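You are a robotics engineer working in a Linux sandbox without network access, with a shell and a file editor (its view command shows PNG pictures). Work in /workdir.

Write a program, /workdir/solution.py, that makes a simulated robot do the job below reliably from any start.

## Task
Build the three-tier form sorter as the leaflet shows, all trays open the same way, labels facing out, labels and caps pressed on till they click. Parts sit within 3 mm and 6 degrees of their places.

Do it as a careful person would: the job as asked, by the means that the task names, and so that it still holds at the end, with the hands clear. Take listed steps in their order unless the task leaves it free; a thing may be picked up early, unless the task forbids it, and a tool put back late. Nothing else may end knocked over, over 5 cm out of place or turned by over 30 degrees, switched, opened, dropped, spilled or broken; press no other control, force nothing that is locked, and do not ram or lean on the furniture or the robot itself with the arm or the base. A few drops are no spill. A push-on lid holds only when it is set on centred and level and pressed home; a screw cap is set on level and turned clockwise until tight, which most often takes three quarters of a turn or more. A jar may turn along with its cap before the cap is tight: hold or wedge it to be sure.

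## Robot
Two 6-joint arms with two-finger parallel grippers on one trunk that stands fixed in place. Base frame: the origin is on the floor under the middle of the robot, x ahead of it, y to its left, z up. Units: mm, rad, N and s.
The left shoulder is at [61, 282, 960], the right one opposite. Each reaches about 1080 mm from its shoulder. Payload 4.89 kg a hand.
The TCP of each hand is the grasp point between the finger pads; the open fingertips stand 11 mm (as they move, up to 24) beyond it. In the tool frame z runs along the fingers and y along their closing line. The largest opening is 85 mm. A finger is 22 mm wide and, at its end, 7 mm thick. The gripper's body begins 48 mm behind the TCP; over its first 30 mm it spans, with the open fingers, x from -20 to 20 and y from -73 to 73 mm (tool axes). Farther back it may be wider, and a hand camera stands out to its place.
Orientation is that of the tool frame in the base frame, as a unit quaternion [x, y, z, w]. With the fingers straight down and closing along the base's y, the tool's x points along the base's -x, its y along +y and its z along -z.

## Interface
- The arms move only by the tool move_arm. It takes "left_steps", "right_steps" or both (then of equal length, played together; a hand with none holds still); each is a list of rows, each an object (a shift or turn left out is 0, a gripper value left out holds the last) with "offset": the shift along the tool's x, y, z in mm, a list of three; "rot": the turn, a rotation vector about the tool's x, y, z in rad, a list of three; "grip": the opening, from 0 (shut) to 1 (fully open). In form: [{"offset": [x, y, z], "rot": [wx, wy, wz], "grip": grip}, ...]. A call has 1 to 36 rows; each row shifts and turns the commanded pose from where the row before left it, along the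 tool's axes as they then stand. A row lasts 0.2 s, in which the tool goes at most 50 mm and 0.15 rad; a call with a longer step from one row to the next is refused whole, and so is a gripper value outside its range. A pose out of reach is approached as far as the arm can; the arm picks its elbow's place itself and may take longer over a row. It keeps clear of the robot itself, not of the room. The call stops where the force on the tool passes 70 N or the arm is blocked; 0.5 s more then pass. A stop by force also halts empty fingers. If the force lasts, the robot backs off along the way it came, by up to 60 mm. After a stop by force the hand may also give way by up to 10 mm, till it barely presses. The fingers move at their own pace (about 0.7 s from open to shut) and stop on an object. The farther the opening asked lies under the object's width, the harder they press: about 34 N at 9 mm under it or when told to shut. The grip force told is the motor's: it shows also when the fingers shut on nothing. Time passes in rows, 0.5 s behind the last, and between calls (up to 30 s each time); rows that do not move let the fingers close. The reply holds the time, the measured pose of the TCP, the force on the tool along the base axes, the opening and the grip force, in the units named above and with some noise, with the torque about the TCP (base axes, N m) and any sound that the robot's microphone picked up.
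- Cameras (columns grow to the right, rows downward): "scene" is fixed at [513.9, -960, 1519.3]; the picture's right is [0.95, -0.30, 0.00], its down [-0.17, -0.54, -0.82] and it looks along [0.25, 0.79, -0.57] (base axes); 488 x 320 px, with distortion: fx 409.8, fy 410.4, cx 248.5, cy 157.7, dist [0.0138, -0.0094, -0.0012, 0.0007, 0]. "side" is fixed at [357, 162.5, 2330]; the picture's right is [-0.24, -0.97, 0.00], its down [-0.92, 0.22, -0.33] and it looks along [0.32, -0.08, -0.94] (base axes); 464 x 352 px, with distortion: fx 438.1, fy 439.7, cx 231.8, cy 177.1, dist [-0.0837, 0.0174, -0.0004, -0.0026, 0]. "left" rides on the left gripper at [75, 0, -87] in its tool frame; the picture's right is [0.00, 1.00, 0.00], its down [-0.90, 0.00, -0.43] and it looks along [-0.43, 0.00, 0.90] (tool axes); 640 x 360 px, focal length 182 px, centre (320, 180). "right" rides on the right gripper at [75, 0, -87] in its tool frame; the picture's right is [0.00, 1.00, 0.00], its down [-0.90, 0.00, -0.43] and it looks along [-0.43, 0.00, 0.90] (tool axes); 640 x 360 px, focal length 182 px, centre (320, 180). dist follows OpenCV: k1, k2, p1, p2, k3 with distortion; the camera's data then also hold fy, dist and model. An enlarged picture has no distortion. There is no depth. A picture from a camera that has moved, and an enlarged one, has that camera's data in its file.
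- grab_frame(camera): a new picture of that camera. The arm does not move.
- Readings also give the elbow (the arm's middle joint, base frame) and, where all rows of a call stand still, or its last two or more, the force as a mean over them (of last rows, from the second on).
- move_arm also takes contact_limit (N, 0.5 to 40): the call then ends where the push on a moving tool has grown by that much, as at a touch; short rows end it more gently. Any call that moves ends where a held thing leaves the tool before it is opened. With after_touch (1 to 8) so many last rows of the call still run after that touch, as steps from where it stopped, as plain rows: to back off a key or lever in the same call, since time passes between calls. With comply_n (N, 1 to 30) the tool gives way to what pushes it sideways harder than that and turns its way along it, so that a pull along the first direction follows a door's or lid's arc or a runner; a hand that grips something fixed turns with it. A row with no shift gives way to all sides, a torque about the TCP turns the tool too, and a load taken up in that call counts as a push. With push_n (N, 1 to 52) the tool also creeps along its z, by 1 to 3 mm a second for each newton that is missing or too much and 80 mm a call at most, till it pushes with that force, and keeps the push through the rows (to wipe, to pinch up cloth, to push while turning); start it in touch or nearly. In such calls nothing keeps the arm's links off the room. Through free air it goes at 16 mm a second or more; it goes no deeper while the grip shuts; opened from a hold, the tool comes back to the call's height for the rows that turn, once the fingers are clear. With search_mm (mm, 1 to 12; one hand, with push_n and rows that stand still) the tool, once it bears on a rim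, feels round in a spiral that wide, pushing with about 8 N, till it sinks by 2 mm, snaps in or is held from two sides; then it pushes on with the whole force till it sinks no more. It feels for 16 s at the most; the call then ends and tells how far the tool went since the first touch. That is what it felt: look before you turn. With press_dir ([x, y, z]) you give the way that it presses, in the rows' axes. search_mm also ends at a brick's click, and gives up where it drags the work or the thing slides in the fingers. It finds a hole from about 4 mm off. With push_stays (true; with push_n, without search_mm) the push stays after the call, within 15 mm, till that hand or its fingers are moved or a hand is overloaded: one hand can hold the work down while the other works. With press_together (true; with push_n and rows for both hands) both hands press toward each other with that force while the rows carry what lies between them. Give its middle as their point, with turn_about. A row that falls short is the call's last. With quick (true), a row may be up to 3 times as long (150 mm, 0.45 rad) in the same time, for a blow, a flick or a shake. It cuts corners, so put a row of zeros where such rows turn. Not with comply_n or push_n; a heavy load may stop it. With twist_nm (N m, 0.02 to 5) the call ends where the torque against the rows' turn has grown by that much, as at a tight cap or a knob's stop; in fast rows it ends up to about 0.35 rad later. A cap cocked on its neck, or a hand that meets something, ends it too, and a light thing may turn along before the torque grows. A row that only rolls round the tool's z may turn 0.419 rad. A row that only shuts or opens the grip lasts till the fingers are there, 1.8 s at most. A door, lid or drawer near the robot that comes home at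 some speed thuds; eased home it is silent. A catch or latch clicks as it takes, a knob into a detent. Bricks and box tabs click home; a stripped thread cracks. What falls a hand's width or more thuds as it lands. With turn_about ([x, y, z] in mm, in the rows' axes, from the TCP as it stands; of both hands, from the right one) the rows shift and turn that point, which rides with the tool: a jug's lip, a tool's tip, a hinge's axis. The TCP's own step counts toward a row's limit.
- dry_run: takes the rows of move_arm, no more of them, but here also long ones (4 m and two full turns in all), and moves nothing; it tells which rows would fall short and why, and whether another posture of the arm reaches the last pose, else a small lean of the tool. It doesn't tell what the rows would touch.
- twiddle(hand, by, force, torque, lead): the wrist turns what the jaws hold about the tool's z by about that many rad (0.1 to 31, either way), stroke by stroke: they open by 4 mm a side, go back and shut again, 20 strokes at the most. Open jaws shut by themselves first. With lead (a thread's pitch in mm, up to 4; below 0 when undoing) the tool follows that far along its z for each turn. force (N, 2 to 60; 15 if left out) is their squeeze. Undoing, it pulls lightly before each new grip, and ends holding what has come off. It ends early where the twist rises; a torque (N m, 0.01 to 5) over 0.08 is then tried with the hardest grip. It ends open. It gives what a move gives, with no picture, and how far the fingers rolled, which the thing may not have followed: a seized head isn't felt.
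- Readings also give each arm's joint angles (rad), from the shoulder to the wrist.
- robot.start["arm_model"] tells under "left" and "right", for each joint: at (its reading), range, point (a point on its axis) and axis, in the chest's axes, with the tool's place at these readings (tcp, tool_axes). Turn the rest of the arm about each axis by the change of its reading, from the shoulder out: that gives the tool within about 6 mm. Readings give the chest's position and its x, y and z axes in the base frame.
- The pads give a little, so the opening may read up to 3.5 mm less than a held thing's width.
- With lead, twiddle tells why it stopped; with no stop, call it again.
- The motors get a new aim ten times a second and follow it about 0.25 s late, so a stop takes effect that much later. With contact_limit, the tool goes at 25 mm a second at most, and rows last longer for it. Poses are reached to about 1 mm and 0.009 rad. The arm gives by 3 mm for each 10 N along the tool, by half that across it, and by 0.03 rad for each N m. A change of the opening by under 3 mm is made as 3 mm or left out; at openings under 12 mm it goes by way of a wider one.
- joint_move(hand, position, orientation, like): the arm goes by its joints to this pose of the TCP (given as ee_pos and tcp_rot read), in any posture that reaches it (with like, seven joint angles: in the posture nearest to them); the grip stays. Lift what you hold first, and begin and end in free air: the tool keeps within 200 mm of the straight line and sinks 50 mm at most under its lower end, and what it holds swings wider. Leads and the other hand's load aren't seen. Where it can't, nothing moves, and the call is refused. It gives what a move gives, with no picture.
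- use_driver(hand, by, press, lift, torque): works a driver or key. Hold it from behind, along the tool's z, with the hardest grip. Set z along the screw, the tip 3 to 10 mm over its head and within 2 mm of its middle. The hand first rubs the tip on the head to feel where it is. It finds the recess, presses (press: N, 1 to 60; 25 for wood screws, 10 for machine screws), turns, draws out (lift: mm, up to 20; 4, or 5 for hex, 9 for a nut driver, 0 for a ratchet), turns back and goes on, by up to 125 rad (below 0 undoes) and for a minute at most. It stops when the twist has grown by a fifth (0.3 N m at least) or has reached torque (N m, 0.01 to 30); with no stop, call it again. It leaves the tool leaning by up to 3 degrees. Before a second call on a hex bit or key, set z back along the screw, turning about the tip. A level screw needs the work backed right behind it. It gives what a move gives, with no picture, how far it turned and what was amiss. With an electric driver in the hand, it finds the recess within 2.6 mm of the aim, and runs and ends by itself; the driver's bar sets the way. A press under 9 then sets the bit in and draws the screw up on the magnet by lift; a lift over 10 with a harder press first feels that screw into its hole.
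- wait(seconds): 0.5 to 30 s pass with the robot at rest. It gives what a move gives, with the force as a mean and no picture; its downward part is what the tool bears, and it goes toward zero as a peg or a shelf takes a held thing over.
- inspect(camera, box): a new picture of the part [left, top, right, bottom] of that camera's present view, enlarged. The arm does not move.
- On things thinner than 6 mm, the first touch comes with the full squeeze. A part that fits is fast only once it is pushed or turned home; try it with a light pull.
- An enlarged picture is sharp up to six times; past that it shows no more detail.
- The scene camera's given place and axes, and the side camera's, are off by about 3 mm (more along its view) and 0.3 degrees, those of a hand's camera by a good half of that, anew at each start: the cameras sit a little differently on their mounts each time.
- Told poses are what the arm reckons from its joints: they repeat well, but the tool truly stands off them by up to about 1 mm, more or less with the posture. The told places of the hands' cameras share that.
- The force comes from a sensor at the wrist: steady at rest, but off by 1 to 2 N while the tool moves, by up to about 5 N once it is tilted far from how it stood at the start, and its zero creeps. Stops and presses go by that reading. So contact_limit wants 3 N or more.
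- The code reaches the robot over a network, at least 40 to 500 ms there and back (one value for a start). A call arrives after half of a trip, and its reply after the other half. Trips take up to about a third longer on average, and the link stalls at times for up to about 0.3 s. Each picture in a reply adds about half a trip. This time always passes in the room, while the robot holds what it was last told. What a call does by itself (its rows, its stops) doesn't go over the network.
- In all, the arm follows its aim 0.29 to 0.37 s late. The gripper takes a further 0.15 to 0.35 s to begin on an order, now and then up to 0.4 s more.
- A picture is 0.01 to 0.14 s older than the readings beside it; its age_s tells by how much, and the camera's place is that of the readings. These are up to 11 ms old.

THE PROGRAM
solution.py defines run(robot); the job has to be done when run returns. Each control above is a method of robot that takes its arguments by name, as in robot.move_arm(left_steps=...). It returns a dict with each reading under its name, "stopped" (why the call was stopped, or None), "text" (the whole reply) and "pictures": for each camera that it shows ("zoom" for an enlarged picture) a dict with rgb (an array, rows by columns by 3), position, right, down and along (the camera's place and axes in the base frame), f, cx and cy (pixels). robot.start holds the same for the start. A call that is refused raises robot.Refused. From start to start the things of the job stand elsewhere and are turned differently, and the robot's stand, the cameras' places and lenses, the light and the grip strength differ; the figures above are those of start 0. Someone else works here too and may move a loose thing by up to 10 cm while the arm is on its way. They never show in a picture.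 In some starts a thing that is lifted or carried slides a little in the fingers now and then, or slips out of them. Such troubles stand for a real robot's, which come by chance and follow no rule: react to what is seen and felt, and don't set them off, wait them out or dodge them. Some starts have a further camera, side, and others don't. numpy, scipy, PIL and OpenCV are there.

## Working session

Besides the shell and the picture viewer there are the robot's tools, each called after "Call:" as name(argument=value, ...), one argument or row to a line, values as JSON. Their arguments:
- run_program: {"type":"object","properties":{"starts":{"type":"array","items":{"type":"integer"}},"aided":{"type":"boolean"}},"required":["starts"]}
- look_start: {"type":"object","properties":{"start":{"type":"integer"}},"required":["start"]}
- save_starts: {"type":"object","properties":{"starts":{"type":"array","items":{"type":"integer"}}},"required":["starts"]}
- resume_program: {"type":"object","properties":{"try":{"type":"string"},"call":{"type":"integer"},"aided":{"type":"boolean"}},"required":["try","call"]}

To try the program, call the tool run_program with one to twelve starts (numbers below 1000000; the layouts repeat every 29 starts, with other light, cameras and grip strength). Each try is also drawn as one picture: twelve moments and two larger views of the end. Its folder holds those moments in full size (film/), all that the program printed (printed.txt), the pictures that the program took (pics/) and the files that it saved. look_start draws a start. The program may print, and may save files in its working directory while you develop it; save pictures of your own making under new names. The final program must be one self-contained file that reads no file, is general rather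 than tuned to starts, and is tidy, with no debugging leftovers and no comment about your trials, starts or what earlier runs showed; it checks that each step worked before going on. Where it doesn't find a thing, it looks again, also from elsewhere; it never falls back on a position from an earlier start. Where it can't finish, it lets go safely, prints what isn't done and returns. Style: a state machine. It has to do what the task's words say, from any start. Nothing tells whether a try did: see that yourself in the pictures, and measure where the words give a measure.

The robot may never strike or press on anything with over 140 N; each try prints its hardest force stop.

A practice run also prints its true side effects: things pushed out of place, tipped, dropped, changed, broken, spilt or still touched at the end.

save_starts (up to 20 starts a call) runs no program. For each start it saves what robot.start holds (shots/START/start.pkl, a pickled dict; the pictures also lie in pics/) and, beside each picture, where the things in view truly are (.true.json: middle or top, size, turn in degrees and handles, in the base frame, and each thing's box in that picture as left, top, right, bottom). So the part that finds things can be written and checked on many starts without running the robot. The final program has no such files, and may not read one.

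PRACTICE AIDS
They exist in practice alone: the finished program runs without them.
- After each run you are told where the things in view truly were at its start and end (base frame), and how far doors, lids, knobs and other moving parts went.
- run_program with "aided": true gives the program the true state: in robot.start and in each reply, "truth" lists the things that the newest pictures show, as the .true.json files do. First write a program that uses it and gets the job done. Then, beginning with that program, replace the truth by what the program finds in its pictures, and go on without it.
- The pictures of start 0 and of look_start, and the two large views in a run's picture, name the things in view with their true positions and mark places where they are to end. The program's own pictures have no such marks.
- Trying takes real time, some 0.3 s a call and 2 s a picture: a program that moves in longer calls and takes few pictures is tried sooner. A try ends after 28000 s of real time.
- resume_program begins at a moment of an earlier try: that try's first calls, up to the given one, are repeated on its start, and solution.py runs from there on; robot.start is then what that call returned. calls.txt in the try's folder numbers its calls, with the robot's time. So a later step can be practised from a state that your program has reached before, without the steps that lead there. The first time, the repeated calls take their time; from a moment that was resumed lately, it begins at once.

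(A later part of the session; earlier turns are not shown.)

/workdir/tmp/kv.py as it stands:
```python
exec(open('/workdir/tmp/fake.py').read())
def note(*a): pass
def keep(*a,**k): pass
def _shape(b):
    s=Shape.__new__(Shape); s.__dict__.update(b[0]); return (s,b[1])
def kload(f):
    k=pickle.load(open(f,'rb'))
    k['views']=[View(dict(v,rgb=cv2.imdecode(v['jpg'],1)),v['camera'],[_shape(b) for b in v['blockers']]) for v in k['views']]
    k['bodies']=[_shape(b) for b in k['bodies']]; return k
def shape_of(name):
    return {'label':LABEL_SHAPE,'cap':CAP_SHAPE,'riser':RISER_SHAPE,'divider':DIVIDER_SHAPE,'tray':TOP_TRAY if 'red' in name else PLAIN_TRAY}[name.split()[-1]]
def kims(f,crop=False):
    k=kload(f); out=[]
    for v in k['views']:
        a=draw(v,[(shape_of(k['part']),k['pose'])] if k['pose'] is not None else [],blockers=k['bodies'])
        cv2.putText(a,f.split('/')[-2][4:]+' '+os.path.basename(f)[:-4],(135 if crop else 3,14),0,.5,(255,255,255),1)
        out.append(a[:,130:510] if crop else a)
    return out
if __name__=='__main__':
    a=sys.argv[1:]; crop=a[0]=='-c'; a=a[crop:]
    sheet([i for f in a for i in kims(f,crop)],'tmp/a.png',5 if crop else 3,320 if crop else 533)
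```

```bash
cd /workdir && cat dev/k_work.py
```

```text
# ------------------------------------------------------- the state machine

HOVER = 45.0
MOST_SETBACKS, MOST_MOVES, MOST_LOOKS, MOST_SEARCHES = 12, 14, 30, 3
NUDGES = [(0, 0, 0), (0, 0, 0), (1.3, 0, 0), (-1.3, 0, 0), (0, 1.5, 0), (0, -1.5, 0)]
CLICK_FORCES, SEATING_FORCES = (18, 30, 42, 52, 52), (15,)


class Builder:
    """Works through the leaflet. Each state is a method that returns the next state."""

    def __init__(self, robot):
        self.setbacks = Setback, robot.Refused, ValueError, cv2.error
        self.bench = Bench()
        self.arms = [Arm(robot, hand) for hand in HANDS]
        self.planner = Planner(self.bench, self.arms)
        self.eyes = Eyes(self.bench, self.arms, self.planner)
        self.todo = list(self.bench.steps)
        self.count = collections.Counter()
        self.part = self.move = self.origin = self.place = None
        self.felt_home = False

    def run(self, state):
        while state is not None:
            checkpoint(self, state)
            try:
                state = state()
            except self.setbacks as setback:
                print(f"Setback: {setback}")
                note("SETBACK", setback, "" if isinstance(setback, Setback) else __import__("traceback").format_exc())
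                self.count["setbacks"] += 1
                state = self.recover if self.count["setbacks"] <= MOST_SETBACKS else self.give_up

    def survey(self):
        self.eyes.survey(self.count["setbacks"])
        self.bench.trays[0].seat = np.eye(4)
        self.count.clear()
        return self.choose

    def choose(self):
        """Picks the part for the next step, a stray one first, and what is to be done with it."""
        if not self.todo:
            return self.finish
        if self.count["moves"] > MOST_MOVES or self.count["looks"] > MOST_LOOKS:
            return self.give_up
        bench, step = self.bench, self.todo[0]
        goal = bench.goal(step)
        loose = sorted((part for part in step.choices if part.seat is None), key=lambda part: not part.stray)
        known = [part for part in loose if part.pose is not None]
        for part in loose:
            part.homes["seat"] = goal
            if part.pose is None and (not known or (part.stray and not self.count["searches"])):
                self.part = part
                return self.search if self.count["searches"] < MOST_SEARCHES else self.give_up
        aside = goal[:3, 3] + 4 * (goal[1, 3] - bench.trays[0].pose[1, 3]) * Y
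        for self.part in sorted(known, key=lambda part: (not part.stray, np.linalg.norm(part.pose[:3, 3] - aside))):
            state = self.next_for(self.part, goal)
            if state is not None:
                return state
        for part in known:
            part.sure = False
        raise Setback(f"no way is found to take the {step.name}")

    def next_for(self, part, goal):
        """The state that brings this part nearer to its goal, or None."""
        planner = self.planner
        if not part.sure:
            return self.examine
        if not part.doubtful and self.in_seat(part, goal):
            self.felt_home = False
            return self.press
        move = None if part.doubtful else planner.plan(part, goal) or planner.plan(part, goal, 4.0)
        if move is None or move.risk > 4:
            for other in self.bench.things():
                if not other.sure and gap_between(other.pose, part.pose)[0] < 50 + other.shape.size:
                    self.part = other
                    return self.examine
            if move is None or not part.laid_out:
                rough = planner.fishing(part)
                if move is None or (rough is not None and rough.risk < move.risk - 2.5):
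                    move = rough
        if move is None or (move.risk > 7.5 and self.count["moves"] > 2):
            if self.count["drags"] < 4 and planner.dragging(part) is not None:
                return self.drag
        if move is None:
            return None
        note("move", self.todo[0].name, move.arm.hand, move.risk, move.width, move.final, move.pick, move.place)
        self.move, self.count["tries"] = move, 0
        self.count["moves"] += 1
        return self.fetch

    def in_seat(self, part, goal):
        """Whether the part is in its seat, or on its way down into it."""
        offsets = part.offsets(goal)
        return (np.abs(offsets[:, :2]).max() < 4.5
                and -4.5 < offsets[:, 2].min() and offsets[:, 2].max() < max(part.kind.entry - 2, 7))

    def search(self):
        self.eyes.search(self.part, self.count["searches"])
        if not self.part.sure:
            self.part.stray = self.part in self.bench.trays
            self.count["searches"] += 1
        return self.choose

    def examine(self):
        self.count["looks"] += 1
        self.eyes.examine(self.part)
        return self.choose

    def drag(self):
        """Draws a part that no hold can reach a little way out of its corner."""
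        part = self.part
        arm, tool, way = self.planner.dragging(part)
        self.count["drags"] += 1
        note("drag", arm.hand, tool, way)
        if self.touch(arm, tool, 7):
            arm.push(5, 10, 24 * way)
        part.sure = False
        arm.rise(HOVER)
        return self.choose

    def fetch(self):
        """Looks at the part once more from right over it, grips it and lifts it."""
        part, move, arm = self.part, self.move, self.move.arm
        rough = move.place is None
        spare = self.planner.spare(move.pick, move.width, self.bench.obstacles(part), 24)
        opening = min(move.width + max(spare, move.spare), 85)
        part.last_seen = part.pose[:3, 3]
        self.planner.misses.append(move.pick)
        self.eyes.park(self.planner.other(arm))
        self.eyes.bring(arm, raised(move.pick, HOVER), opening)
        views = [self.eyes.close_view(arm, part)]
        spin = 0.0 if part.shape.round and abs(part.pose[2, 2]) > 0.99 else min(3 / part.shape.size, 0.1)
        found = self.eyes.refit(part, views, (3, 3, 0.4, 0.005, 0.005, spin), 0.45)
        if found is None and not (part.doubtful and self.eyes.painted(part, part.pose, views) > 0.7):
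            part.sure = False
            raise Setback(f"the {part.name} is not where it was")
        found = part.pose if found is None else found
        pick, part.pose = found @ inverse(part.pose) @ move.pick, found
        self.origin = pick @ inverse(move.hold)
        arm.go(raised(pick, 22))
        met = arm.feel(pick, 8) and gap_between(arm.pose, pick)[0] > 1.5
        miss = inverse(pick) @ arm.pose
        if not met:
            arm.grip(0)
        note("gripped", met, miss[:3, 3], rotvec(miss[:3, :3]), arm.opening, arm.force)
        if met or arm.opening < 1.5 or abs(arm.opening + 0.5 - move.width) > (7 if rough else 2.4):
            part.sure = False
            arm.grip(opening)
            arm.go(raised(pick, HOVER))
            raise Setback(f"the {part.name} was not gripped as meant")
        arm.take(part, move.hold @ frame(miss[:3, 3] * (1, 0, 1), turn(Y * rotvec(miss[:3, :3]))))
        self.planner.misses.pop()
        part.stray, part.clicked = True, False
        arm.rise(HOVER)
        if rough:
            return self.hand_over if part is self.bench.divider else self.lay_out
        return self.carry

    def hand_over(self):
        """Passes the part to the other hand, which takes it as its seat needs."""
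        part, giver = self.part, self.move.arm
        pose, move = self.planner.meeting(giver, self.bench.goal(self.todo[0]))
        taker = move.arm
        self.eyes.bring(giver, pose)
        self.eyes.bring(taker, move.pick @ frame(-90 * Z), move.width + move.spare)
        self.eyes.in_hand(giver, [self.eyes.close_view(giver, part)])
        pick = part.pose @ move.hold
        taker.go(pick @ frame(-30 * Z))
        met = taker.feel(pick, 6)
        if not met:
            taker.grip(0)
        note("taken", met, taker.opening, taker.force, giver.force)
        if met or abs(taker.opening - move.width) > 2:
            taker.grip(move.width + move.spare)
            taker.go(pick @ frame(-90 * Z))
            raise Setback(f"the {part.name} was not taken over")
        taker.take(part, move.hold)
        giver.load, self.move = None, move
        giver.grip(giver.opening + 12)
        giver.go(giver.pose @ frame(-90 * Z))
        return self.carry

    def carry(self):
        """Brings the part high over its place and looks how it sits in the fingers."""
        part, move, arm = self.part, self.move, self.move.arm
        self.eyes.park(self.planner.other(arm))
        self.place = self.planner.placing(arm, [self.bench.goal(self.todo[0]) if move.final else move.place])
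        if self.place is None:
            return self.lay_out
        self.eyes.bring(arm, shifted(self.place, Z * min(part.kind.entry + 40, HEADROOM)) @ arm.hold)
        self.eyes.in_hand(arm, [self.eyes.close_view(arm, part, 22)])
        if self.planner.gaps(arm, (self.place @ arm.hold)[None], hand_balls(round(arm.opening)))[0] < -2.5:
            return self.lay_out
        return self.line_up if move.final else self.set_down

    def line_up(self):
        """Finds the seat with the camera that sees the part. A tray hides it, so it is held aside."""
        part, arm, support = self.part, self.move.arm, self.todo[0].support
        tray = part in self.bench.trays
        aside = unit((part.pose - arm.pose)[:3, 3] @ part.pose[:3, 1] * part.pose[:3, 1]) * 70 + 24 * Z
        over = shifted(self.place, Z * (part.kind.entry + 12)) @ arm.hold
        arm.go(arm.reachable([shifted(over, aside - back * X) for back in range(0, 61, 10)]) if tray else over)
        found = self.eyes.line_up(arm, support, self.count["tries"] > 0)
        self.place = found @ inverse(support.pose) @ self.place
        self.bench.move_tower(found)
        for height in (36, 14) if tray else ():
            arm.go(shifted(self.place, Z * (part.kind.entry + height)) @ arm.hold)
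        return self.insert

    def insert(self):
        """Lowers the part into its seat and lets go. Where it bears on the rim, it is lifted again."""
        part, arm, entry = self.part, self.move.arm, self.part.kind.entry
        nudge = self.place[:3, :3] @ NUDGES[self.count["tries"] % len(NUDGES)]
        tool = shifted(self.place, nudge) @ arm.hold

        def height():
            return arm.pose[2, 3] - tool[2, 3]

        arm.clicked = False
        touched = arm.feel(shifted(tool, Z * (entry + 3)), 6)
        note("over", arm.pose[:3, 3] - tool[:3, 3], rotvec(arm.pose[:3, :3] @ tool[:3, :3].T), arm.force)
        touched = touched or arm.feel(shifted(tool, -8 * Z), 5)
        note("down", touched, arm.pose[:3, 3] - tool[:3, 3], rotvec(arm.pose[:3, :3] @ tool[:3, :3].T), arm.force)
        if touched and part.shape.round and entry - 4.5 < height() < entry + 2:
            arm.push(10, 3, search_mm=3)
            note("searched", arm.pose[:3, 3] - tool[:3, 3], arm.force)
        if not arm.clicked and not (touched and height() < entry - 2.5):
            arm.rise(entry + 25 - height())
            raise Setback(f"the {part.name} does not go in")
        part.clicked, self.felt_home = arm.clicked, abs(height()) < 2.5
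        self.let_go(arm)
        part.pose = self.place
        return self.check

    def lay_out(self):
        """Takes the load to where it can be let go: into the open, or a large or tall part back to its rack."""
        part, arm = self.part, self.move.arm
        self.place = None
        if part.shape.size > 50:
            self.place = self.planner.placing(arm, [part.homes.get("rack", self.origin)])
        elif part in self.bench.risers and abs(self.origin[2, 2]) > 0.95:
            self.place = self.planner.placing(arm, [self.origin])
        for like in (self.origin, part.pose):
            if self.place is None:
                self.place = self.planner.laying(arm, like)
        if self.place is None:
            raise Setback(f"no room is found for the {part.name}")
        self.planner.misses.append(self.move.pick)
        self.move = self.move._replace(place=None, final=False)
        self.eyes.bring(arm, shifted(self.place, Z * HOVER) @ arm.hold)
        return self.set_down

    def set_down(self):
        """Lowers the part till it bears, and lets go."""
        part, arm = self.part, self.move.arm
        tool, rough = self.place @ arm.hold, self.move.place is None
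        touched = not rough and arm.feel(shifted(tool, 4 * Z), 6)
        touched = touched or arm.feel(shifted(tool, -12 * Z), 4)
        note("laid", touched, arm.pose[:3, 3] - tool[:3, 3], rotvec(arm.pose[:3, :3] @ tool[:3, :3].T), arm.force)
        exact = not rough and gap_between(arm.pose, tool)[0] < 3
        self.let_go(arm)
        part.laid_out, part.last_seen = True, part.pose[:3, 3]
        if exact:
            part.pose = self.place
        part.sure = exact and not part.shape.round
        return self.choose

    def let_go(self, arm):
        part, arm.load = arm.load, None
        arm.grip(arm.opening + self.planner.spare(arm.pose, arm.opening, self.bench.obstacles(part), 16))
        arm.go(raised(arm.pose, HOVER))

    def check(self):
        """Looks whether the part sits in its seat."""
        part, goal = self.part, self.bench.goal(self.todo[0])
        arm = min(self.arms, key=lambda each: gap_between(each.pose, goal)[0])
        found = self.eyes.refit(part, [self.eyes.close_view(arm, part)], (1.5, 1.5, 2.5, 0.03, 0.03, 0.02))
        part.pose = part.pose if found is None else found
        if not part.clicked and (found is None or not self.in_seat(part, goal)):
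            part.sure = False
            raise Setback(f"the {part.name} is not seen in its seat")
        if part in self.bench.labels + self.bench.caps:
            return self.tick if part.clicked else self.press
        return self.tick if self.felt_home and part.offsets(goal)[:, 2].max() < 4.5 else self.press

    def touch(self, arm, tool, deeper):
        """Lowers the shut fingertips to a pose and a little deeper; tells whether they met something."""
        self.eyes.park(self.planner.other(arm))
        self.eyes.bring(arm, shifted(tool, 30 * Z), 0)
        arm.grip(0)
        arm.clicked = False
        return arm.feel(shifted(tool, -deeper * Z), 4)

    def press(self):
        """Presses the part home with the shut fingertips: a label or a cap ever harder, till it clicks."""
        part, goal = self.part, self.bench.goal(self.todo[0])
        clicks = part in self.bench.labels + self.bench.caps
        self.count["moves"] += 1
        if self.count["moves"] > MOST_MOVES + 3:
            return self.give_up
        corners = [(x, y, 0) for x, y in HOLES] if part in self.bench.trays else [(0, 0, 0)]
        corner = max(corners, key=lambda each: apply(part.pose, each)[2])
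        top = apply(goal, corner) + Z * part.shape.most[2]
        found = self.planner.pressing(top, self.bench.obstacles(part))
        if found is None:
            raise Setback(f"no way is found to press the {part.name}")
        arm, tool = found
        touched = self.touch(arm, tool, 5)
        note("touch", arm.hand, touched, arm.pose[:3, 3] - tool[:3, 3], arm.force)
        for force in CLICK_FORCES if clicks else SEATING_FORCES:
            if touched and not arm.clicked and not part.clicked:
                stopped = arm.push(force, 5)
                note("pushed", force, arm.pose[:3, 3] - tool[:3, 3], arm.force, arm.clicked, stopped)
        self.felt_home = touched and arm.pose[2, 3] - tool[2, 3] < 2.5
        arm.go(shifted(tool, HOVER * Z))
        part.clicked |= arm.clicked
        if not clicks:
            part.pose = goal
            return self.check
        if not part.clicked:
            part.sure = False
            raise Setback(f"the {part.name} does not click")
        return self.tick

    def tick(self):
        step = self.todo.pop(0)
        self.part.pose, self.part.seat = self.bench.goal(step), step.seat
        self.count.clear()
        self.eyes.duds = []
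        print(f"Done: {step.name}")
        return self.choose

    def recover(self):
        """Takes stock after a setback and goes on from how things stand."""
        if self.bench.trays[0].seat is None:
            return self.survey
        for arm in self.arms:
            if arm.load is not None:
                arm.grip(0)
                if arm.opening < 1.5:
                    part, arm.load = arm.load, None
                    print(f"The {part.name} has slipped out of the {arm.hand} hand")
                    part.last_seen, part.laid_out, self.count["searches"] = part.pose[:3, 3], False, 0
                    part.lose()
                    arm.rise(80)
            if np.linalg.norm(arm.force) > 12:
                arm.rise(30)
        self.count["tries"] += 1
        if self.move is None or self.move.arm.load is None:
            self.eyes.review(self.count["setbacks"] - 1)
            return self.choose
        if self.count["tries"] == 2:
            self.eyes.review(self.count["setbacks"] - 1)
        if self.move.place is None:
            return self.hand_over if self.part is self.bench.divider and self.count["tries"] < 3 else self.lay_out
        return self.carry if self.count["tries"] < len(NUDGES) else self.lay_out

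    def finish(self):
        for arm in self.arms:
            self.eyes.park(arm)
        print("The sorter is built.")

    def give_up(self):
        """Puts down what is held, takes the hands away and tells what is left to do."""
        regardless = contextlib.suppress(*self.setbacks)
        for arm in self.arms:
            with regardless:
                if arm.load is not None:
                    self.lay_out()
                    self.set_down()
            with regardless:
                if arm.load is not None:
                    arm.feel(shifted(arm.pose, (TABLE_HEIGHT - arm.pose[2, 3]) * Z), 4)
                    self.let_go(arm)
        for arm in self.arms:
            with regardless:
                self.eyes.park(arm)
        print("Not done:", ", ".join(step.name for step in self.todo) or "the hands are not clear")
```

```bash
cd /workdir && cat dev/j_eyes.py
```

```text
# ----------------------------------------------------------------- looking

OVERVIEWS = [((620, 230, 1050), 0.35), ((540, 190, 1130), 0.5), ((680, 260, 1100), 0.25)]
PARKING = (420, 300, 1070)
PATCHES = {"label": (9, 330, 2600, 20), "cap": (11, 130, 1000), "tray": (20, 6000, 200000)}
SEARCH_SPOTS = [(0, 0, 0), (-190, 0, 0), (190, 0, 0)] + [
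    (x, side * y, 0) for x in (-105, 105) for y in (170, 360, 520) for side in (-1, 1)]


class Eyes:
    """Takes the hands' cameras to where they are needed and keeps the bench up to date."""

    def __init__(self, bench, arms, planner):
        self.bench, self.arms, self.planner = bench, arms, planner
        self.duds = []

    def view(self, arm, point=None, radius=0.0):
        picture = arm.picture(point, radius)
        hands = [(hand_shape(round(min(each.opening + 0.8, 85))), each.pose) for each in self.arms]
        return View(picture, told_camera(picture) @ arm.trim, hands)

    def bring(self, arm, pose, opening=None):
        """Takes an arm to a pose by a free way."""
        if opening is not None and abs(opening - arm.opening) < 3:
            opening = None
        arm.travel(self.planner.route(arm, pose, opening), opening)

    def park(self, arm):
        """Takes an empty hand out of the way."""
        place = np.array(PARKING) * (1, arm.kinematics.side, 1)
        if np.linalg.norm(arm.pose[:3, 3] - place) > 20:
            roll = arm.kinematics.solve(arm.pose)[0][0, 5]
            upright = turn(Z * np.clip(roll, -1.5, 1.5) * -arm.kinematics.side) @ DOWN
            self.bring(arm, frame(place, upright))

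    def look_from(self, point, distance, merit, *without):
        """Brings the handier camera to bear on a point; gives the arm, or None."""
        bodies = self.bench.solids(*without) + self.bench.backdrop
        for arm in sorted(self.arms, key=lambda each: -each.kinematics.side * point[1]):
            if arm.load is None:
                if self.planner.other(arm).load is None:
                    self.park(self.planner.other(arm))
                pose = self.planner.vantage(arm, point, distance, merit, bodies)
                if pose is not None:
                    self.bring(arm, pose)
                    return arm
        return None

    def overview(self, attempt):
        """Takes both hands high over the table's front."""
        place, pitch = OVERVIEWS[attempt % len(OVERVIEWS)]
        for arm in sorted(self.arms, key=lambda each: each.kinematics.side * each.pose[1, 3]):
            self.bring(arm, frame(np.array(place) * (1, arm.kinematics.side, 1), turn(-Y * pitch) @ DOWN), 85)

    def locate_tray(self, tray, level, arms, views):
        """The pose of a level tray, or None; enlarged pictures tell which way it opens."""
        pose = find_tray(tray, views, level)
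        if pose is None:
            return None
        close = [self.view(arm, pose[:3, 3], 135) for arm in arms]
        keep("tray", part=tray.name, views=close, bodies=[], pose=pose)
        spread, bodies = (2, 2, 0.3, 0, 0, 0.01), self.bench.solids(tray)
        pose = tray_facing(fit(tray.shape, pose, close, spread, bodies).pose, close, bodies)
        return None if pose is None else fit(tray.shape, pose, close, spread, bodies).pose

    def review(self, attempt):
        """Makes sure where the tower stands and, with both hands free, the racks and their trays."""
        bench, top = self.bench, self.bench.top_tray()
        free = all(arm.load is None for arm in self.arms)
        if free:
            self.overview(attempt)
            arms = self.arms
            packed = [tray for tray in bench.trays if tray.sure and not tray.stray and tray.seat is None]
        else:
            arms = [self.look_from(top.pose[:3, 3] + TRAY_HEIGHT * Z, 330, lambda way: 3 * way[2])]
            arms, packed = [arm for arm in arms if arm is not None], []
        views = [self.view(arm) for arm in arms]
        for tray in [top, *packed]:
            pose = self.refit(tray, views, (3, 3, 0.5, 0, 0, 0.02), 0.55)
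            if pose is None:
                pose = self.locate_tray(tray, tray.pose[2, 3], arms, views)
            if tray is not top:
                tray.pose, tray.sure = pose, pose is not None
            elif pose is not None:
                bench.move_tower(pose @ flat_frame(0, 0, 0, np.pi * (pose[:3, 0] @ top.pose[:3, 0] < 0)))
        for arm in self.arms if free else ():
            self.review_rack(arm, views)

    def review_rack(self, arm, views):
        """Follows the rack on an arm's side, if it has been shoved."""
        shape, pose = self.bench.racks[arm.kinematics.side]
        bodies = [body for body in self.bench.solids() if body[1] is not pose]
        found = find_shoved(shape, pose, views, bodies)
        if found is not None:
            close = [self.view(arm, apply(found, (x, 0, RAIL_TOP)), 90) for x in (-70, 70)]
            self.bench.move_rack(arm.kinematics.side, fit(shape, found, close, (3, 3, 0.3, 0, 0, 0.02), bodies).pose)

    def survey(self, attempt):
        """Finds the table, the trays, the racks with what they hold, and the loose parts."""
        bench = self.bench
        self.overview(attempt)
        for arm in self.arms:
            arm.calibrate()
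        views = [self.view(arm) for arm in self.arms]
        bench.table = find_table(views, TABLE_HEIGHT)
        bench.racks = {}
        bench.backdrop = find_backdrop(views, bench.table, 385)
        for part in bench.parts:
            part.lose()
        for tray, level in zip(bench.trays, TABLE_HEIGHT + np.array([0, BOARD_TOP, BOARD_TOP])):
            tray.pose, tray.sure = self.locate_tray(tray, level, self.arms, views), True
            if tray.pose is None:
                raise Setback(f"the {tray.name} is not seen")
            tray.homes["rack"] = tray.pose
        for side in (-1, 1):
            views += self.survey_rack(side, attempt)
        self.sight(views)
        keep('survey', part='', views=views, bodies=bench.solids(), pose=None)

    def survey_rack(self, side, attempt):
        bench, views = self.bench, []
        along, across = bench.table[:3, 0], bench.table[:3, 1]
        base = bench.trays[0].pose[:3, 3]
        middle = base + side * 410 * across + 30 * Z
        for lean in (-0.45, 0.3):
            wanted = unit(Z + lean * along - side * 0.2 * (1 + attempt) * across)
            arm = self.look_from(middle, 280, lambda way: 6 * way @ wanted)
            if arm is not None:
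                views += [self.view(arm, middle + step * along, 95) for step in (-80, 80)]
        views += [self.view(arm)] if arm is not None else []
        guess = find_rack(views, bench.table, base, side)
        if guess is None:
            raise Setback("a rack is not seen")
        rack = fit(rack_shape(side), guess, views, (4, 4, 0.3, 0, 0, 0.02), bench.solids()).pose
        bench.racks[side] = rack_shape(side), rack
        stock = [(bench.risers, frame((x, 0, RAIL_TOP + 20)), 2) for x in RAIL_RISERS]
        stock += [(bench.caps, frame((x, 0, RAIL_TOP + 7)), 2) for x in RAIL_CAPS]
        stock += [([bench.divider], flat_frame(0, -HOLDER_Y, BOARD_TOP + 20, np.pi / 2), 15)] * (side < 0)
        for parts, slot, play in stock:
            part = next((each for each in parts if each.pose is None), None)
            if part is not None:
                found = fit(part.shape, rack @ slot, views, (play, 2, 0.5, 0, 0, 0), bench.solids(), rack[:3, :3])
                note("stock", part.name, found.pose, found.share, found.count, self.painted(part, found.pose, views))
                if found.share > 0.45 and self.painted(part, found.pose, views) > 0.6:
                    part.pose, part.sure, part.homes["rack"] = found.pose, True, found.pose
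        return views

    def painted(self, part, pose, views):
        """The share of a label's or a cap's visible bulk that shows its colour."""
        if part.colour == "pale" or part in self.bench.trays:
            return 1.0
        points = apply(pose, 0.75 * part.shape.points)
        shown = [view.shows(part.colour, points[view.sees(points, self.bench.solids(part))]) for view in views]
        return float(np.concatenate(shown).mean()) if sum(map(len, shown)) > 5 else 0.0

    def sightings(self, part, views):
        """Places where the views show a patch like the part that no known thing accounts for."""
        bench = self.bench
        known = [apply(other.pose, other.shape.points) for other in bench.things()
                 if other.sure and (other.colour == part.colour or other is bench.divider)]
        known.append(apply(bench.backdrop[1][1], LEAFLET * (1, 0.98, 0.95) + 14 * Z))
        points = []
        for view in views:
            for uv in view.blobs(part.colour, TABLE_HEIGHT + 12, *PATCHES[part.name.split()[-1]], known=known):
                ray = view.rays(uv)
                point = bench.surface(view.eye, ray)
                if point is not None and point[2] > TABLE_HEIGHT - 2:
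                    point = point + ray * 9 / min(ray[2], -0.3)
                    if self.worth_a_look(part, point):
                        points.append(point)
        places, points = [], np.reshape(points, (-1, 3))
        while len(points):
            near = np.linalg.norm(points[:, None] - points, axis=2) < 1.1 * part.shape.size
            group = near[near.sum(1).argmax()]
            places.append((int(group.sum()), points[group].mean(0)))
            points = points[~group]
        return places

    def worth_a_look(self, part, point):
        """Whether a point is open from above, and neither a like part's place nor tried before."""
        bench = self.bench
        taken = [other.pose[:3, 3] for other in bench.things(part) if other.name == part.name]
        return (clearance(point[None, None], 0.0, bench.backdrop, 1.0)[0] > -12
                and all(np.linalg.norm(point - other) > 14 for other in self.duds + taken)
                and (part in bench.trays or bench.levels(point[None], part)[0] < point[2] + 35))

    def sight(self, views):
        """Gives rough places to those labels and caps that have none."""
        bench = self.bench
        for parts in [[label] for label in bench.labels] + [bench.caps]:
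            missing = [part for part in parts if part.pose is None]
            for count, point in self.sightings(missing[0], views) if missing else ():
                note("sighting", parts[0].name, count, point)
                if missing and count >= 2 and self.worth_a_look(missing[0], point):
                    missing.pop(0).pose = frame(point)

    def leads(self, part, spot, views, least):
        """Points round a spot at which the views may show the part, the likeliest first."""
        bench, points = self.bench, []
        if part.colour != "pale":
            points += [point for _, point in self.sightings(part, views)]
        spots = open_spots(bench.solids(), spot, 135, round(3 * grain(part.shape.size)))
        spots = spots[~bench.by_colour(part, spots) & (clearance(spots[:, None], 0.0, bench.backdrop) > 20)]
        if len(spots) and len(views) > 1:
            found = spot_by_edges(part, spots, views, bench.solids())
            note("by edges", *[x for merit, pose in found[:3] for x in (merit, pose[:3, 3])])
            points += [pose[:3, 3] for merit, pose in found[:3] if merit > least]
        return points

    def search(self, part, attempt):
        """Looks for a part, first where it was last seen and then ever farther from there."""
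        bench, tower = self.bench, self.bench.trays[0].pose
        start = apply(bench.table, (250, -250, 0)) if part.last_seen is None else part.last_seen
        spots = [start] + sorted(apply(tower, SEARCH_SPOTS), key=lambda spot: np.linalg.norm(spot - start))
        self.duds = []
        for spot in np.array(spots):
            spot[2] = max(bench.levels(spot[None])[0], TABLE_HEIGHT) + 8
            outward = unit((spot - tower[:3, 3] - X) * (1, 1, 0))
            views = []
            for side in (-1, 1):
                wanted = unit(Z + 0.45 * turn(Z * side * (1.0 + 0.4 * (attempt % 3))) @ outward)
                arm = self.look_from(spot, 280, lambda way: 6 * way @ wanted)
                if arm is not None:
                    views.append(self.view(arm, spot, 110 + part.shape.size))
            keep("search", part=part.name, views=views, bodies=bench.solids(), pose=None, spot=spot)
            if self.at_home(part, views):
                return
            for point in self.leads(part, spot, views, 1.7 - 0.3 * attempt):
                if self.worth_a_look(part, point):
                    part.pose = frame(point)
                    self.examine(part)
                    if part.sure:
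                        return

    def at_home(self, part, views):
        """Whether the views show the part in a hole or a slot that takes it; its pose is then set."""
        for home in part.homes.values():
            spread = (6, 6, 2, 0, 0, 0) if part.shape.round else (3, 14, 2, 0, 0.02, 0.02)
            found = fit(part.shape, home, views, spread, self.bench.solids(part), home[:3, :3])
            note("at home", part.name, found.pose[:3, 3] - home[:3, 3], found.share, found.count)
            if found.share > 0.56 and found.count > 120 and self.painted(part, found.pose, views) > 0.6:
                part.pose, part.sure, part.doubtful = found.pose, True, False
                return True
        return False

    def examine(self, part):
        """Looks at a sighted part from several sides, till it is clear how it lies or that it isn't there."""
        bench, views, guess = self.bench, [], None
        point, size = part.pose[:3, 3].copy(), max(part.shape.size, 32)

        def merit(way):
            apart = min([angle_between(way, view.eye - point) for view in views] + [0.9])
            sideways = 0.0 if guess is None else abs(way @ guess.pose[:3, 2])
            return 2 * apart + sideways - 2 * abs(angle_between(way, Z) - 0.62)

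        for _ in range(5):
            arm = self.look_from(point, 128 + 1.8 * size, merit, part)
            if arm is None:
                break
            views.append(self.view(arm, point, size + 30))
            if len(views) >= 3:
                if self.at_home(part, views):
                    return
                guess = self.recognise(part, views)
                if guess is None or not part.doubtful:
                    break
                point = part.pose[:3, 3]
        keep("examine", part=part.name, point=point, views=views, bodies=bench.solids(part), pose=part.pose)
        if guess is None:
            self.duds.append(point)
            part.lose()
        self.sight(views)
        for other in bench.things(part):
            if not other.sure and np.linalg.norm(other.pose[:3, 3] - point) < 50:
                self.recognise(other, views)
                other.sure = other.sure and not other.doubtful

    def recognise(self, part, views):
        """Takes the pose that the views show for a sighted part; gives the Guess, or None."""
        bench, point, size = self.bench, part.pose[:3, 3], part.shape.size
        bodies = bench.solids(part)
        spots = open_spots(bodies, point, size + 25, round(3 * grain(size)))
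        by_colour = bench.by_colour(part, point[None])[0]
        guess = identify(part, point, spots, views, bodies, by_colour) if len(spots) else None
        if guess is None or guess.merit < 1.5:
            note("unrecognised", part.name, point, guess and guess.merit)
            part.sure = False
            return None
        pose, part.doubtful = bench.settled(part, guess.pose), guess.margin < 0.12
        if part in bench.labels + bench.trays:
            facing = tray_facing(pose, views, bodies) if part in bench.trays else label_facing(part, pose, views, bodies)
            pose, part.doubtful = (pose, True) if facing is None else (facing, False)
        elif part in bench.caps:
            part.doubtful |= np.abs(pose[2, :3]).max() < 0.9999 and not part.laid_out
        part.pose, part.sure = pose, True
        note("recognised", part.name, part.pose, guess.merit, guess.margin, guess.flat, part.doubtful)
        return guess

    def refit(self, part, views, spread, least=0.35):
        """Fits a part where it is thought to be; gives the pose, or None if it isn't there."""
        found = fit(part.shape, part.pose, views, spread, self.bench.solids(part))
        painted = self.painted(part, found.pose, views)
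        note("refit", part.name, found.pose[:3, 3] - part.pose[:3, 3], rotvec(found.pose[:3, :3] @ part.pose[:3, :3].T), found.share, found.count, painted)
        keep("refit", part=part.name, views=views, prior=part.pose, pose=found.pose, bodies=self.bench.solids(part))
        return found.pose if found.share > least and found.count > 12 and painted > 0.4 else None

    def close_view(self, arm, part, margin=15):
        """What a hand sees of a part that it holds or stands over."""
        return self.view(arm, None if part.shape.size > 50 else part.pose[:3, 3], part.shape.size + margin)

    def line_up(self, arm, support, from_aside):
        """Looks at the arm's load near its seat, and gives the pose of the tray that takes it.

        A load that has moved in the fingers is also looked at from aside.
        """
        part, spread = arm.load, (4, 4, 1, 0.004, 0.004, 0.02)
        whole = self.view(arm)
        if part in self.bench.trays:
            corners = sorted(apply(support.pose, [(x, y, TRAY_HEIGHT) for x, y in HOLES]),
                             key=lambda corner: -np.linalg.norm(corner - part.pose[:3, 3]))
            views, close = [whole] + [self.view(arm, corner, 60) for corner in corners[:2]], [whole]
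        else:
            close = [self.view(arm, part.pose[:3, 3] - Z * (0.4 * part.kind.entry + 5), part.shape.size + 16)]
            views = [whole, *close]
        found = self.refit(support, views, spread, 0.45)
        if found is None or from_aside or self.in_hand(arm, close):
            aside = self.side_views(arm)
            seen = self.refit(support, aside, spread, 0.45)
            found = seen if found is None else found
            if found is None:
                raise Setback(f"the {support.name} is not where it was")
            for view in aside if seen is not None else ():
                view.move(found @ inverse(seen) @ view.camera)
                close.append(view)
            self.in_hand(arm, close)
        return found

    def side_views(self, arm):
        """What the other hand sees of this arm's load and of what lies under it."""
        part, along = arm.load, self.bench.table[:3, 0]
        across = -arm.kinematics.side * self.bench.table[:3, 1]
        tray = part in self.bench.trays
        point = part.pose[:3, 3] + (90 * across - 15 * Z) * tray
        wanted = unit(across + 0.8 * Z - 0.3 * along)
        helper = self.look_from(point, 240, lambda way: 5 * way @ wanted, part)
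        if helper is None:
            return []
        if tray:
            return [self.view(helper, point - 30 * across + step * along, 85) for step in (-55, 55)]
        return [self.view(helper), self.view(helper, point, part.shape.size + 25)]

    def in_hand(self, arm, views):
        """Brings the hold on the arm's load up to date; tells whether it has moved in the fingers."""
        part, bodies, R = arm.load, self.bench.solids(arm.load), arm.pose[:3, :3]
        pose, pads = arm.pose @ inverse(arm.grasp), apply(arm.pose, (0, 0, finger_tip(arm.opening) - 8))
        play, droop = (1.0, 0.03) if part in self.bench.trays else (0.3, 0.01)

        def fitted(guess, down, aside, along, angle):
            return fit(part.shape, guess, views, (aside, play, along, droop, angle, 0.01), bodies,
                       R @ axes_from(down, Y), pads)

        close = found = fitted(pose, arm.plumb, 1.2, 0.6, 0.01 if part in self.bench.labels else 0.04)
        least = close.share + (0.14 if len(views) == 1 else 0.05)
        ways = [arm.plumb] + [arm.downward()] * (angle_between(arm.plumb, arm.downward()) > 0.3)
        others = [(arm.plumb, fitted(arm.pose @ inverse(arm.hold), arm.plumb, 1.5, 1.2, 0.04))]
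        others += [(down, fitted(shifted(pose, slide * R @ down), down, 2.5, 4.5, 0.2))
                   for down in ways for slide in np.arange(0, min(part.shape.size, 36), 6)]
        for down, wide in others:
            sunk = (apply(wide.pose @ inverse(pose), pads) - pads) @ R @ down
            worth = wide.share - max(0.002 * sunk, -0.04 * sunk)
            if worth > least:
                found, least = wide, worth
        D = inverse(arm.pose) @ found.pose @ arm.grasp
        note("in hand", part.name, found.pose[:3, 3] - pose[:3, 3], rotvec(D[:3, :3]), close.share, found.share, found.count)
        keep("hand", part=part.name, views=views, prior=pose, pose=found.pose, bodies=[], tool=arm.pose, opening=arm.opening, plumb=arm.plumb)
        if found.share < 0.36:
            raise Setback(f"the {part.name} is not seen in the hand")
        part.pose, arm.hold = found.pose, inverse(found.pose) @ arm.pose
        return found is not close
```

```bash
cd /workdir && cat dev/g_arm.py dev/h_bench.py
```

```text
# ---------------------------------------------------------------- the arms

ROW_SHIFT, ROW_TURN = 45.0, 0.14


def paced(leg, tail):
    """Poses along a leg, one for each row, so that the tool starts and stops gently."""
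    gaps = [gap_between(a, b) for a, b in zip(leg, leg[1:])]
    lengths = np.cumsum([0] + [max(d / ROW_SHIFT, a / ROW_TURN, 1e-9) for d, a in gaps])
    for count in itertools.count(1):
        k = np.arange(count)
        steps = np.minimum(0.97, 0.35 * np.minimum(k + 1, count - k))
        if steps.sum() >= lengths[-1]:
            break
    marks = np.cumsum(steps) * lengths[-1] / steps.sum()
    if tail and lengths[-1] - np.append(0, marks)[-2] > 0.13:
        marks = np.insert(marks, -1, marks[-1] - 0.06)
    places = np.interp(marks, lengths, np.arange(len(leg)))
    return [blend(leg[i], leg[i + 1], place - i)
            for place, i in zip(places, np.minimum(places.astype(int), len(leg) - 2))]


class Arm:
    """One arm with its gripper and camera, and what it holds."""

    def __init__(self, robot, hand):
        self.robot, self.hand = robot, hand
        self.kinematics = Kinematics(robot.start, hand)
        self.load = self.hold = self.grasp = self.plumb = None
        self.clicked = False
        self.gains = np.ones(3)
        self._read(robot.start)
        self.mount = inverse(self.pose) @ told_camera(robot.start["pictures"][hand])
        self.trim = np.eye(4)

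    def _read(self, reply):
        self.pose = frame(reply[self.hand + "_ee_pos"],
                          Rotation.from_quat(reply[self.hand + "_tcp_rot"]).as_matrix())
        self.opening = reply[self.hand + "_gripper_width"]
        self.force = np.array(reply[self.hand + "_wrist_force"], float)
        heard = str(reply.get("heard", ""))
        self.clicked |= "snap" in heard or "click" in heard
        if self.load is not None:
            self.load.pose = self.pose @ inverse(self.hold)

    def _run(self, rows, **options):
        """Plays the rows; tells why they stopped, if they did."""
        for first in range(0, len(rows), 36):
            reply = self.robot.move_arm(**{self.hand + "_steps": rows[first:first + 36]}, **options)
            self._read(reply)
            if reply["stopped"]:
                return reply["stopped"]
        return None

    def _rows(self, legs, tail):
        poses = [self.pose] + [pose for leg in legs for pose in paced(leg, tail and leg is legs[-1])]
        steps = [inverse(a) @ b for a, b in zip(poses, poses[1:])]
        return [{"offset": step[:3, 3].tolist(), "rot": rotvec(step[:3, :3]).tolist()} for step in steps]

    def travel(self, legs, opening=None):
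        """Follows a route through free air, setting the fingers on its last leg."""
        rows = self._rows(legs, True)
        if opening is not None:
            rows[-min(len(rows), 6)]["grip"] = opening / 85
        stopped, goal = self._run(rows), legs[-1][-1]
        if not stopped and gap_between(self.pose, goal)[0] > 2:
            stopped = self._run(self._rows([[self.pose, goal]], True))
        distance, angle = gap_between(self.pose, goal)
        if stopped or distance > 6 or angle > 0.06:
            raise Setback(f"the {self.hand} arm fell short: {stopped}")

    def go(self, pose):
        self.travel([[self.pose, pose]])

    def feel(self, pose, limit):
        """Goes slowly to the pose; tells whether something was touched on the way."""
        stopped = self._run(self._rows([[self.pose, pose]], False), contact_limit=limit)
        if stopped and "left the tool" in stopped:
            raise Setback(f"the {self.hand} arm fell short: {stopped}")
        return bool(stopped)

    def grip(self, opening):
        self._run([{"grip": min(opening / 85, 1.0)}])

    def take(self, part, hold):
        """Notes the load, the tool's pose in its frame, and which way was down as it was gripped."""
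        self.load, self.hold, self.grasp, self.plumb = part, hold, hold, self.downward()

    def downward(self):
        """The way down between the finger pads, in the tool frame."""
        return unit(-self.pose[2, :3] * (1, 0, 1))

    def reachable(self, poses):
        """The first of the poses that the arm can take, else the one that it comes nearest to."""
        return poses[np.minimum(self.kinematics.solve(np.array(poses))[1], 0.03).argmax()]

    def rise(self, by):
        """Goes straight up, as far as the arm reaches."""
        self.go(self.reachable([shifted(self.pose, Z * height) for height in np.linspace(by, 1, 8)]))

    def push(self, force, rows, slide=(0, 0, 0), **options):
        """Pushes straight down with this force for so many rows, sliding so far meanwhile."""
        row = {"offset": (np.array(slide) @ self.pose[:3, :3] / rows).tolist()}
        return self._run([row] * rows, push_n=force, press_dir=(-self.pose[2, :3]).tolist(), **options)

    def camera(self, poses):
        return poses @ self.mount @ self.trim

    def glimpse(self, poses, points):
        """Where points lie in the camera's whole picture, for tool poses (n, 4, 4)."""
        picture, camera = self.robot.start["pictures"][self.hand], self.camera(poses)
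        v = (np.reshape(points, (-1, 3)) - camera[..., None, :3, 3]) @ camera[..., :3, :3]
        return (picture["cx"], picture["cy"]) + picture["f"] * v[..., :2] / np.maximum(v[..., 2:], 1.0)

    def picture(self, point=None, radius=0.0):
        """The whole picture, or the enlarged part of it that shows a ball round the point."""
        if point is None:
            picture = self.robot.grab_frame(camera=self.hand)["pictures"][self.hand]
        else:
            size = np.array(self.robot.start["pictures"][self.hand]["rgb"].shape[1::-1], float)
            axes = self.camera(self.pose)[:3, :3].T
            uv = self.glimpse(self.pose, point + radius * np.vstack([axes, -axes]))
            half = size * np.clip((np.ptp(uv, axis=0) / size).max(), 1 / 6, 1) / 2
            middle = np.clip((uv.min(0) + uv.max(0)) / 2, half, size - half)
            box = np.append(middle - half, middle + half).tolist()
            picture = self.robot.inspect(camera=self.hand, box=box)["pictures"]["zoom"]
        self.pose = told_camera(picture) @ inverse(self.mount)
        return dict(picture, rgb=np.asarray(picture["rgb"])[..., :3] * self.gains)

    def calibrate(self):
        """Finds how the camera truly sits and its colour cast, by how it sees the open fingers."""
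        views = [View(self.picture(apply(self.pose, (0, y, 5)), 14), self.mount) for y in (-45, 45)]
        fingers, spread = finger_lines(self.opening), [4.5] * 3 + [0.004] * 3
        found = max((fit(fingers, frame(self.mount[:3, :3] @ offset), views, spread, about=self.mount[:3, 3])
                     for offset in itertools.product((0, -4, 4), (0, -4, 4), (0, -6, 6))),
                    key=lambda each: each.share)
        if found.share < 0.7:
            raise Setback(f"the {self.hand} camera does not show its fingers")
        self.trim = inverse(self.mount) @ inverse(found.pose) @ self.mount
        plate = np.array([(11, y, z) for y in (44.5, 46, 47.5) for z in range(-8, 5)], float)
        grey = np.exp(np.median([view.read(view.tone, view.project(apply(found.pose, plate * (1, side, 1))))
                                 for view, side in zip(views, (-1, 1))], (0, 1))) - 14
        self.gains = self.gains * np.clip(grey.mean() / grey, 0.75, 1.33)
        note("gains", self.hand, (100 * self.gains).round(), found.share)

    def hand_balls(self):
        """Balls in the tool frame that fill the hand and its load."""
        balls = hand_balls(round(min(self.opening, 85)))
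        if self.load is None:
            return balls
        points = self.load.shape.points
        points = apply(inverse(self.hold), points[::1 + len(points) // 70])
        return np.vstack([balls, np.column_stack([points, np.zeros(len(points))])])

    def posture(self, poses):
        """Joint angles for tool poses, and the room left; there is none where the camera meets the forearm."""
        q, room = self.kinematics.solve(poses)
        _, at = self.kinematics.links(q)
        camera = placed(poses, np.array([CAMERA_BALL[:3]]))[:, 0] - at["end"]
        along = unit(at["elbow"] - at["end"])
        off = camera - along * np.maximum((camera * along).sum(1, keepdims=True), 0)
        return q, np.minimum(room, (np.linalg.norm(off, axis=1) - CAMERA_BALL[3] - 52) / 100)

    def link_balls(self, q):
        """Middles (n, m, 3) and radii of balls that fill the arm for joint angles (n, 6)."""
        _, at = self.kinematics.links(q)
        lateral, n, e, z = self.kinematics.lateral, at["n"], at["e"], at["z"]
        outward = n * self.kinematics.side
        rods = [(self.kinematics.base + lateral[1] * n, at["elbow"] + lateral[1] * n, 65, 6),
                (at["elbow"] + 10 * outward, at["elbow"] + lateral[1] * n, 70, 3),
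                (at["elbow"] + lateral[3] * n, at["end"] + lateral[3] * n, 55, 9),
                (at["end"] + 8 * outward, at["bend"], 55, 4),
                (at["bend"] - 20 * e, at["centre"], 55, 3),
                (at["centre"] - 20 * z, at["centre"] + 150 * z, 53, 4)]
        middles = [a + share * (b - a) for a, b, _, count in rods for share in np.linspace(0, 1, count)]
        return np.stack(middles, 1), np.repeat([rod[2] for rod in rods], [rod[3] for rod in rods])


# ------------------------------------------------- what is known of the bench

TABLE_HEIGHT = 740.0
TABLE_SHAPE = Shape([[(0, 750), (-1200, 0), (-40, 0)]], pitch=5000)
COLOURS = ("blue", "green", "red")
Step = collections.namedtuple("Step", "name choices support seat")


@functools.lru_cache(maxsize=None)
def lump(radius):
    """Stands in for a thing that has only been sighted."""
    return Shape(rods=[(0, 0, -10, max(12, radius / 2.6), radius, radius)], pitch=100)


class Bench:
    """The table, what stands fast on it, the parts of the kit, and the steps of the leaflet."""

    def __init__(self):
        kinds = make_kinds()
        self.trays = [Part(f"{colour} tray", kinds["top tray" if colour == "red" else "tray"], colour)
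                      for colour in COLOURS]
        self.labels = [Part(f"{colour} label", kinds["label"], colour) for colour in COLOURS]
        self.risers = [Part("riser", kinds["riser"], "pale") for _ in range(8)]
        self.caps = [Part("cap", kinds["cap"], "black") for _ in range(4)]
        self.divider = Part("divider", kinds["divider"], "pale")
        self.parts = [*self.trays, *self.labels, *self.risers, *self.caps, self.divider]
        self.table = None
        self.racks, self.backdrop = {}, []
        self.steps = list(self._leaflet())

    def _leaflet(self):
        """The steps in their order. A seat is given in the frame of the base tray."""
        corners = [f"{'rear' if x > 0 else 'front'} {'left' if y > 0 else 'right'}" for x, y in HOLES]
        for tier, (tray, label) in enumerate(zip(self.trays, self.labels)):
            floor = tier * TIER
            if tier > 0:
                yield Step(tray.name, [tray], self.trays[tier - 1], frame(Z * floor))
            if tier == 2:
                yield Step("divider", [self.divider], tray, frame((GUIDE_X, 0, floor + 23)))
            yield Step(label.name, [label], tray, frame((-115.5, 0, floor + 26)))
            name, choices, height = ("cap", self.caps, 7) if tier == 2 else ("riser", self.risers, 20)
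            for corner, (x, y) in zip(corners, HOLES):
                yield Step(f"{corner} {name} on the {tray.name}", choices, tray,
                           frame((x, y, floor + TRAY_HEIGHT + height)))

    def things(self, *without):
        return [part for part in self.parts if part.pose is not None and part not in without]

    def solids(self, *without):
        """The bodies whose shapes and places are known well."""
        ground = [] if self.table is None else [(TABLE_SHAPE, self.table), *self.racks.values()]
        return ground + [(part.shape, part.pose) for part in self.things(*without) if part.sure]

    def obstacles(self, *without):
        """All that a hand has to keep clear of."""
        lumps = [(lump(round(part.shape.size)), part.pose) for part in self.things(*without) if not part.sure]
        return self.solids(*without) + self.backdrop + lumps

    def surface(self, eye, ray):
        """Where a ray first meets a known surface, or None."""
        points = eye + np.arange(40, 1200, 1.5)[:, None] * ray
        solid = clearance(points[:, None], 0.0, self.solids(), 1.0) < 0
        return points[solid.argmax()] if solid.any() else None

    def by_colour(self, part, points):
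        """Whether the part would stand out by its colour at each of these points."""
        tray = self.trays[self.labels.index(part)] if part in self.labels else None
        if tray is None or tray.pose is None:
            return np.full(len(points), part.colour != "pale")
        return (np.abs(apply(inverse(tray.pose), points) - 18 * Z) > (130, 96, 34)).any(1)

    def inland(self, points):
        """Whether points lie well behind the table's front edge."""
        return apply(inverse(self.table), points)[..., 0] > 130

    def goal(self, step):
        return self.trays[0].pose @ step.seat

    def top_tray(self):
        return [tray for tray in self.trays if tray.seat is not None][-1]

    def move_tower(self, pose):
        """Takes a new pose of the topmost built-in tray for all that is built together."""
        base = flat_frame(*pose[:2, 3], TABLE_HEIGHT, yaw_of(pose))
        for part in self.parts:
            if part.seat is not None:
                part.pose = base @ part.seat

    def move_rack(self, side, pose):
        """Takes a new pose of a rack for all that lies on it."""
        shape, was = self.racks[side]
        self.racks[side] = shape, pose

        def carried(thing):
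            local = inverse(was) @ thing
            return pose @ local if (np.abs(local[:3, 3] - shape.middle) < shape.most - shape.middle)[:2].all() else thing

        for part in self.parts:
            if "rack" in part.homes:
                part.homes["rack"] = carried(part.homes["rack"])
            if part.pose is not None and part.seat is None and part not in self.trays:
                part.pose = carried(part.pose)

    def levels(self, points, *without):
        """The height of the topmost known surface at each of the points' places."""
        heights = np.arange(TABLE_HEIGHT + 230.5, TABLE_HEIGHT - 2, -1.0)
        column = points[:, None] * (1, 1, 0) + heights[:, None] * Z
        solid = clearance(column.reshape(-1, 1, 3), 0.0, self.solids(*without), 1.0) < 0
        solid = solid.reshape(len(points), -1)
        return np.where(solid.any(1), heights[solid.argmax(1)] + 0.5, 0.0)

    def settled(self, part, pose):
        """The pose with a round part's y axis level, and laid flat where it nearly lies flat."""
        R = pose[:3, :3]
        if part.shape.round and abs(R[2, 2]) < 0.995:
            R = axes_from(R[:, 2], np.cross(Z, R[:, 2]))
        up = np.abs(R[2]).argmax()
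        flat = frame(pose[:3, 3], swing(R[:, up] * np.sign(R[2, up]), Z) @ R)
        points = apply(flat, part.shape.points)
        drop = points[:, 2].min() - self.levels(pose[None, :3, 3], part)[0]
        if part.shape.size * math.acos(min(abs(R[2, up]), 1)) < 2.8 and abs(drop) < 2:
            return shifted(flat, -drop * Z)
        return frame(pose[:3, 3], R)

    def clearings(self, part):
        """Level places with room round them, where a small part can be laid down."""
        spots = level_grid(self.table, np.arange(48, 340, 24), np.arange(-1100, -99, 25), 0).reshape(-1, 3)
        ring = np.array([turn(Z * angle)[:, 0] for angle in np.arange(8) * np.pi / 4])
        spots[:, 2] = self.levels(spots, part)
        above = spots[:, None] + np.vstack([Z, Z + 22 * ring]) * (1, 1, 26)
        room = clearance(above, 0.0, self.obstacles(part))
        spots = spots[(room > 24) & (spots[:, 2] < TABLE_HEIGHT + 20)]
        round_about = self.levels((spots[:, None] + 38 * ring).reshape(-1, 3), part).reshape(-1, 8)
        spots = spots[(round_about == spots[:, 2:]).all(1)]
        for tray in self.things(part):
            if tray in self.trays and (tray.colour == part.colour or tray.seat is not None):
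                spots = spots[(np.abs(apply(inverse(tray.pose), spots)[:, :2]) > (117, 83)).any(1)]
        return spots
```

```bash
cd /workdir && cat tmp/t38.py; cat tmp/ck.py; grep -n "def blobs" -A42 dev/c_view.py
```

```text
exec(open('/workdir/tmp/ck.py').read())
b=ck('030_start66',51); ims=[]
for c in (56,60):
    k=kload(f'runs/030_start66/k{c:04d}_search.pkl'); print(k['spot'])
    for v in k['views']:
        a=draw(v,[(Shape(paths=[LEAFLET],pitch=8),b.bench.backdrop[1][1])]); ims.append(a); print(v.blobs('blue',752,*PATCHES['label']),b.eyes.sightings(b.part,[v]))
        ims.append(np.dstack([v.mask('blue')*255]*3))
k=kload('runs/030_start71/k0010_tray.pkl')
ims+=[draw(v,[]) for v in k['views']]
sheet(ims,'tmp/a.png',4,400)
exec(open('/workdir/tmp/kv.py').read().split("if __name__")[0])
_z=open('/workdir/dev/z_dev.py').read()
exec(_z[_z.index('def _fmt'):_z.index('def note')]); exec(_z[_z.index('def _dump'):_z.index('def checkpoint')]); exec(_z[_z.index('def restore'):_z.index('def inject')])
def note(*a): print('   #',*map(_fmt,a))
class FR:
    Refused=KeyError
def ck(run,call=None):
    fs=sorted(glob.glob(f'/workdir/runs/{run}/c*.pkl'))
    f=fs[-1] if call is None else [x for x in fs if int(x[-8:-4])<=call][-1]
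    b,s=restore(FR(),f); print(f,s.__name__); return b
121:    def blobs(self, colour, level, width, least, most, window=0, known=()):
122-        """Middles of the patches of a colour that are as wide and as large (mm, mm2) as asked.
123-
124-        A window of the given width is taken as part of a patch. What lies within the outline of a
125-        known set of points is left out.
126-        """
127-        mask = self.mask(colour).copy()
128-        for points in known:
129-            points = points[(points - self.eye) @ self.camera[:3, 2] > 20]
130-            if len(points) > 2:
131-                hull = cv2.convexHull(np.clip(self.project(points), -9999, 9999).astype(np.int32))
132-                cv2.fillConvexPoly(mask, hull, 0)
133-                cv2.polylines(mask, [hull], True, 0, 1 + int(4 * self.scale(points.mean(0))))
134-        scale = self.scale(self.on_level((self.width / 2, self.height / 3), level))
135-        for operation, across in ((cv2.MORPH_CLOSE, window), (cv2.MORPH_OPEN, width)):
136-            disc = cv2.getStructuringElement(cv2.MORPH_ELLIPSE, (1 + 2 * int(0.4 * across * scale),) * 2)
137-            mask = cv2.morphologyEx(mask, operation, disc)
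138-        _, _, stats, middles = cv2.connectedComponentsWithStats(mask)
139-        found = []
140-        for pixels, uv in zip(stats[1:, cv2.CC_STAT_AREA], middles[1:]):
141-            point = self.on_level(uv, level)
142-            area = pixels * (self.rays(uv) @ self.camera[:3, 2]) / self.scale(point) ** 2
143-            if least < area < most and self.sees(point[None])[0]:
144-                found.append(uv)
145-        return found
146-
147-
148-# ------------------------------------------------- fitting shapes to edges
149-
150-Fit = collections.namedtuple("Fit", "pose share count")
151-EDGE = 0.022
152-CHANCE = np.random.default_rng(1).uniform(-1, 1, (1500, 6))
153-
154-
155-def nudged(pose, step, axes, about):
156-    """The pose shifted by step[:3] and turned by step[3:] round a point, in the given axes."""
157-    R = turn(axes @ step[3:])
158-    return frame(about + axes @ step[:3] + R @ (pose[:3, 3] - about), R @ pose[:3, :3])
159-
160-
161-def edge_table(shape, pose, views, blockers, about, reach, count):
162-    """For each line point that is seen: how a change of pose moves it, and the edges near it."""
163-    rates, strengths = [np.zeros((0, 6))], [np.zeros((0, 2 * count + 1))]
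```

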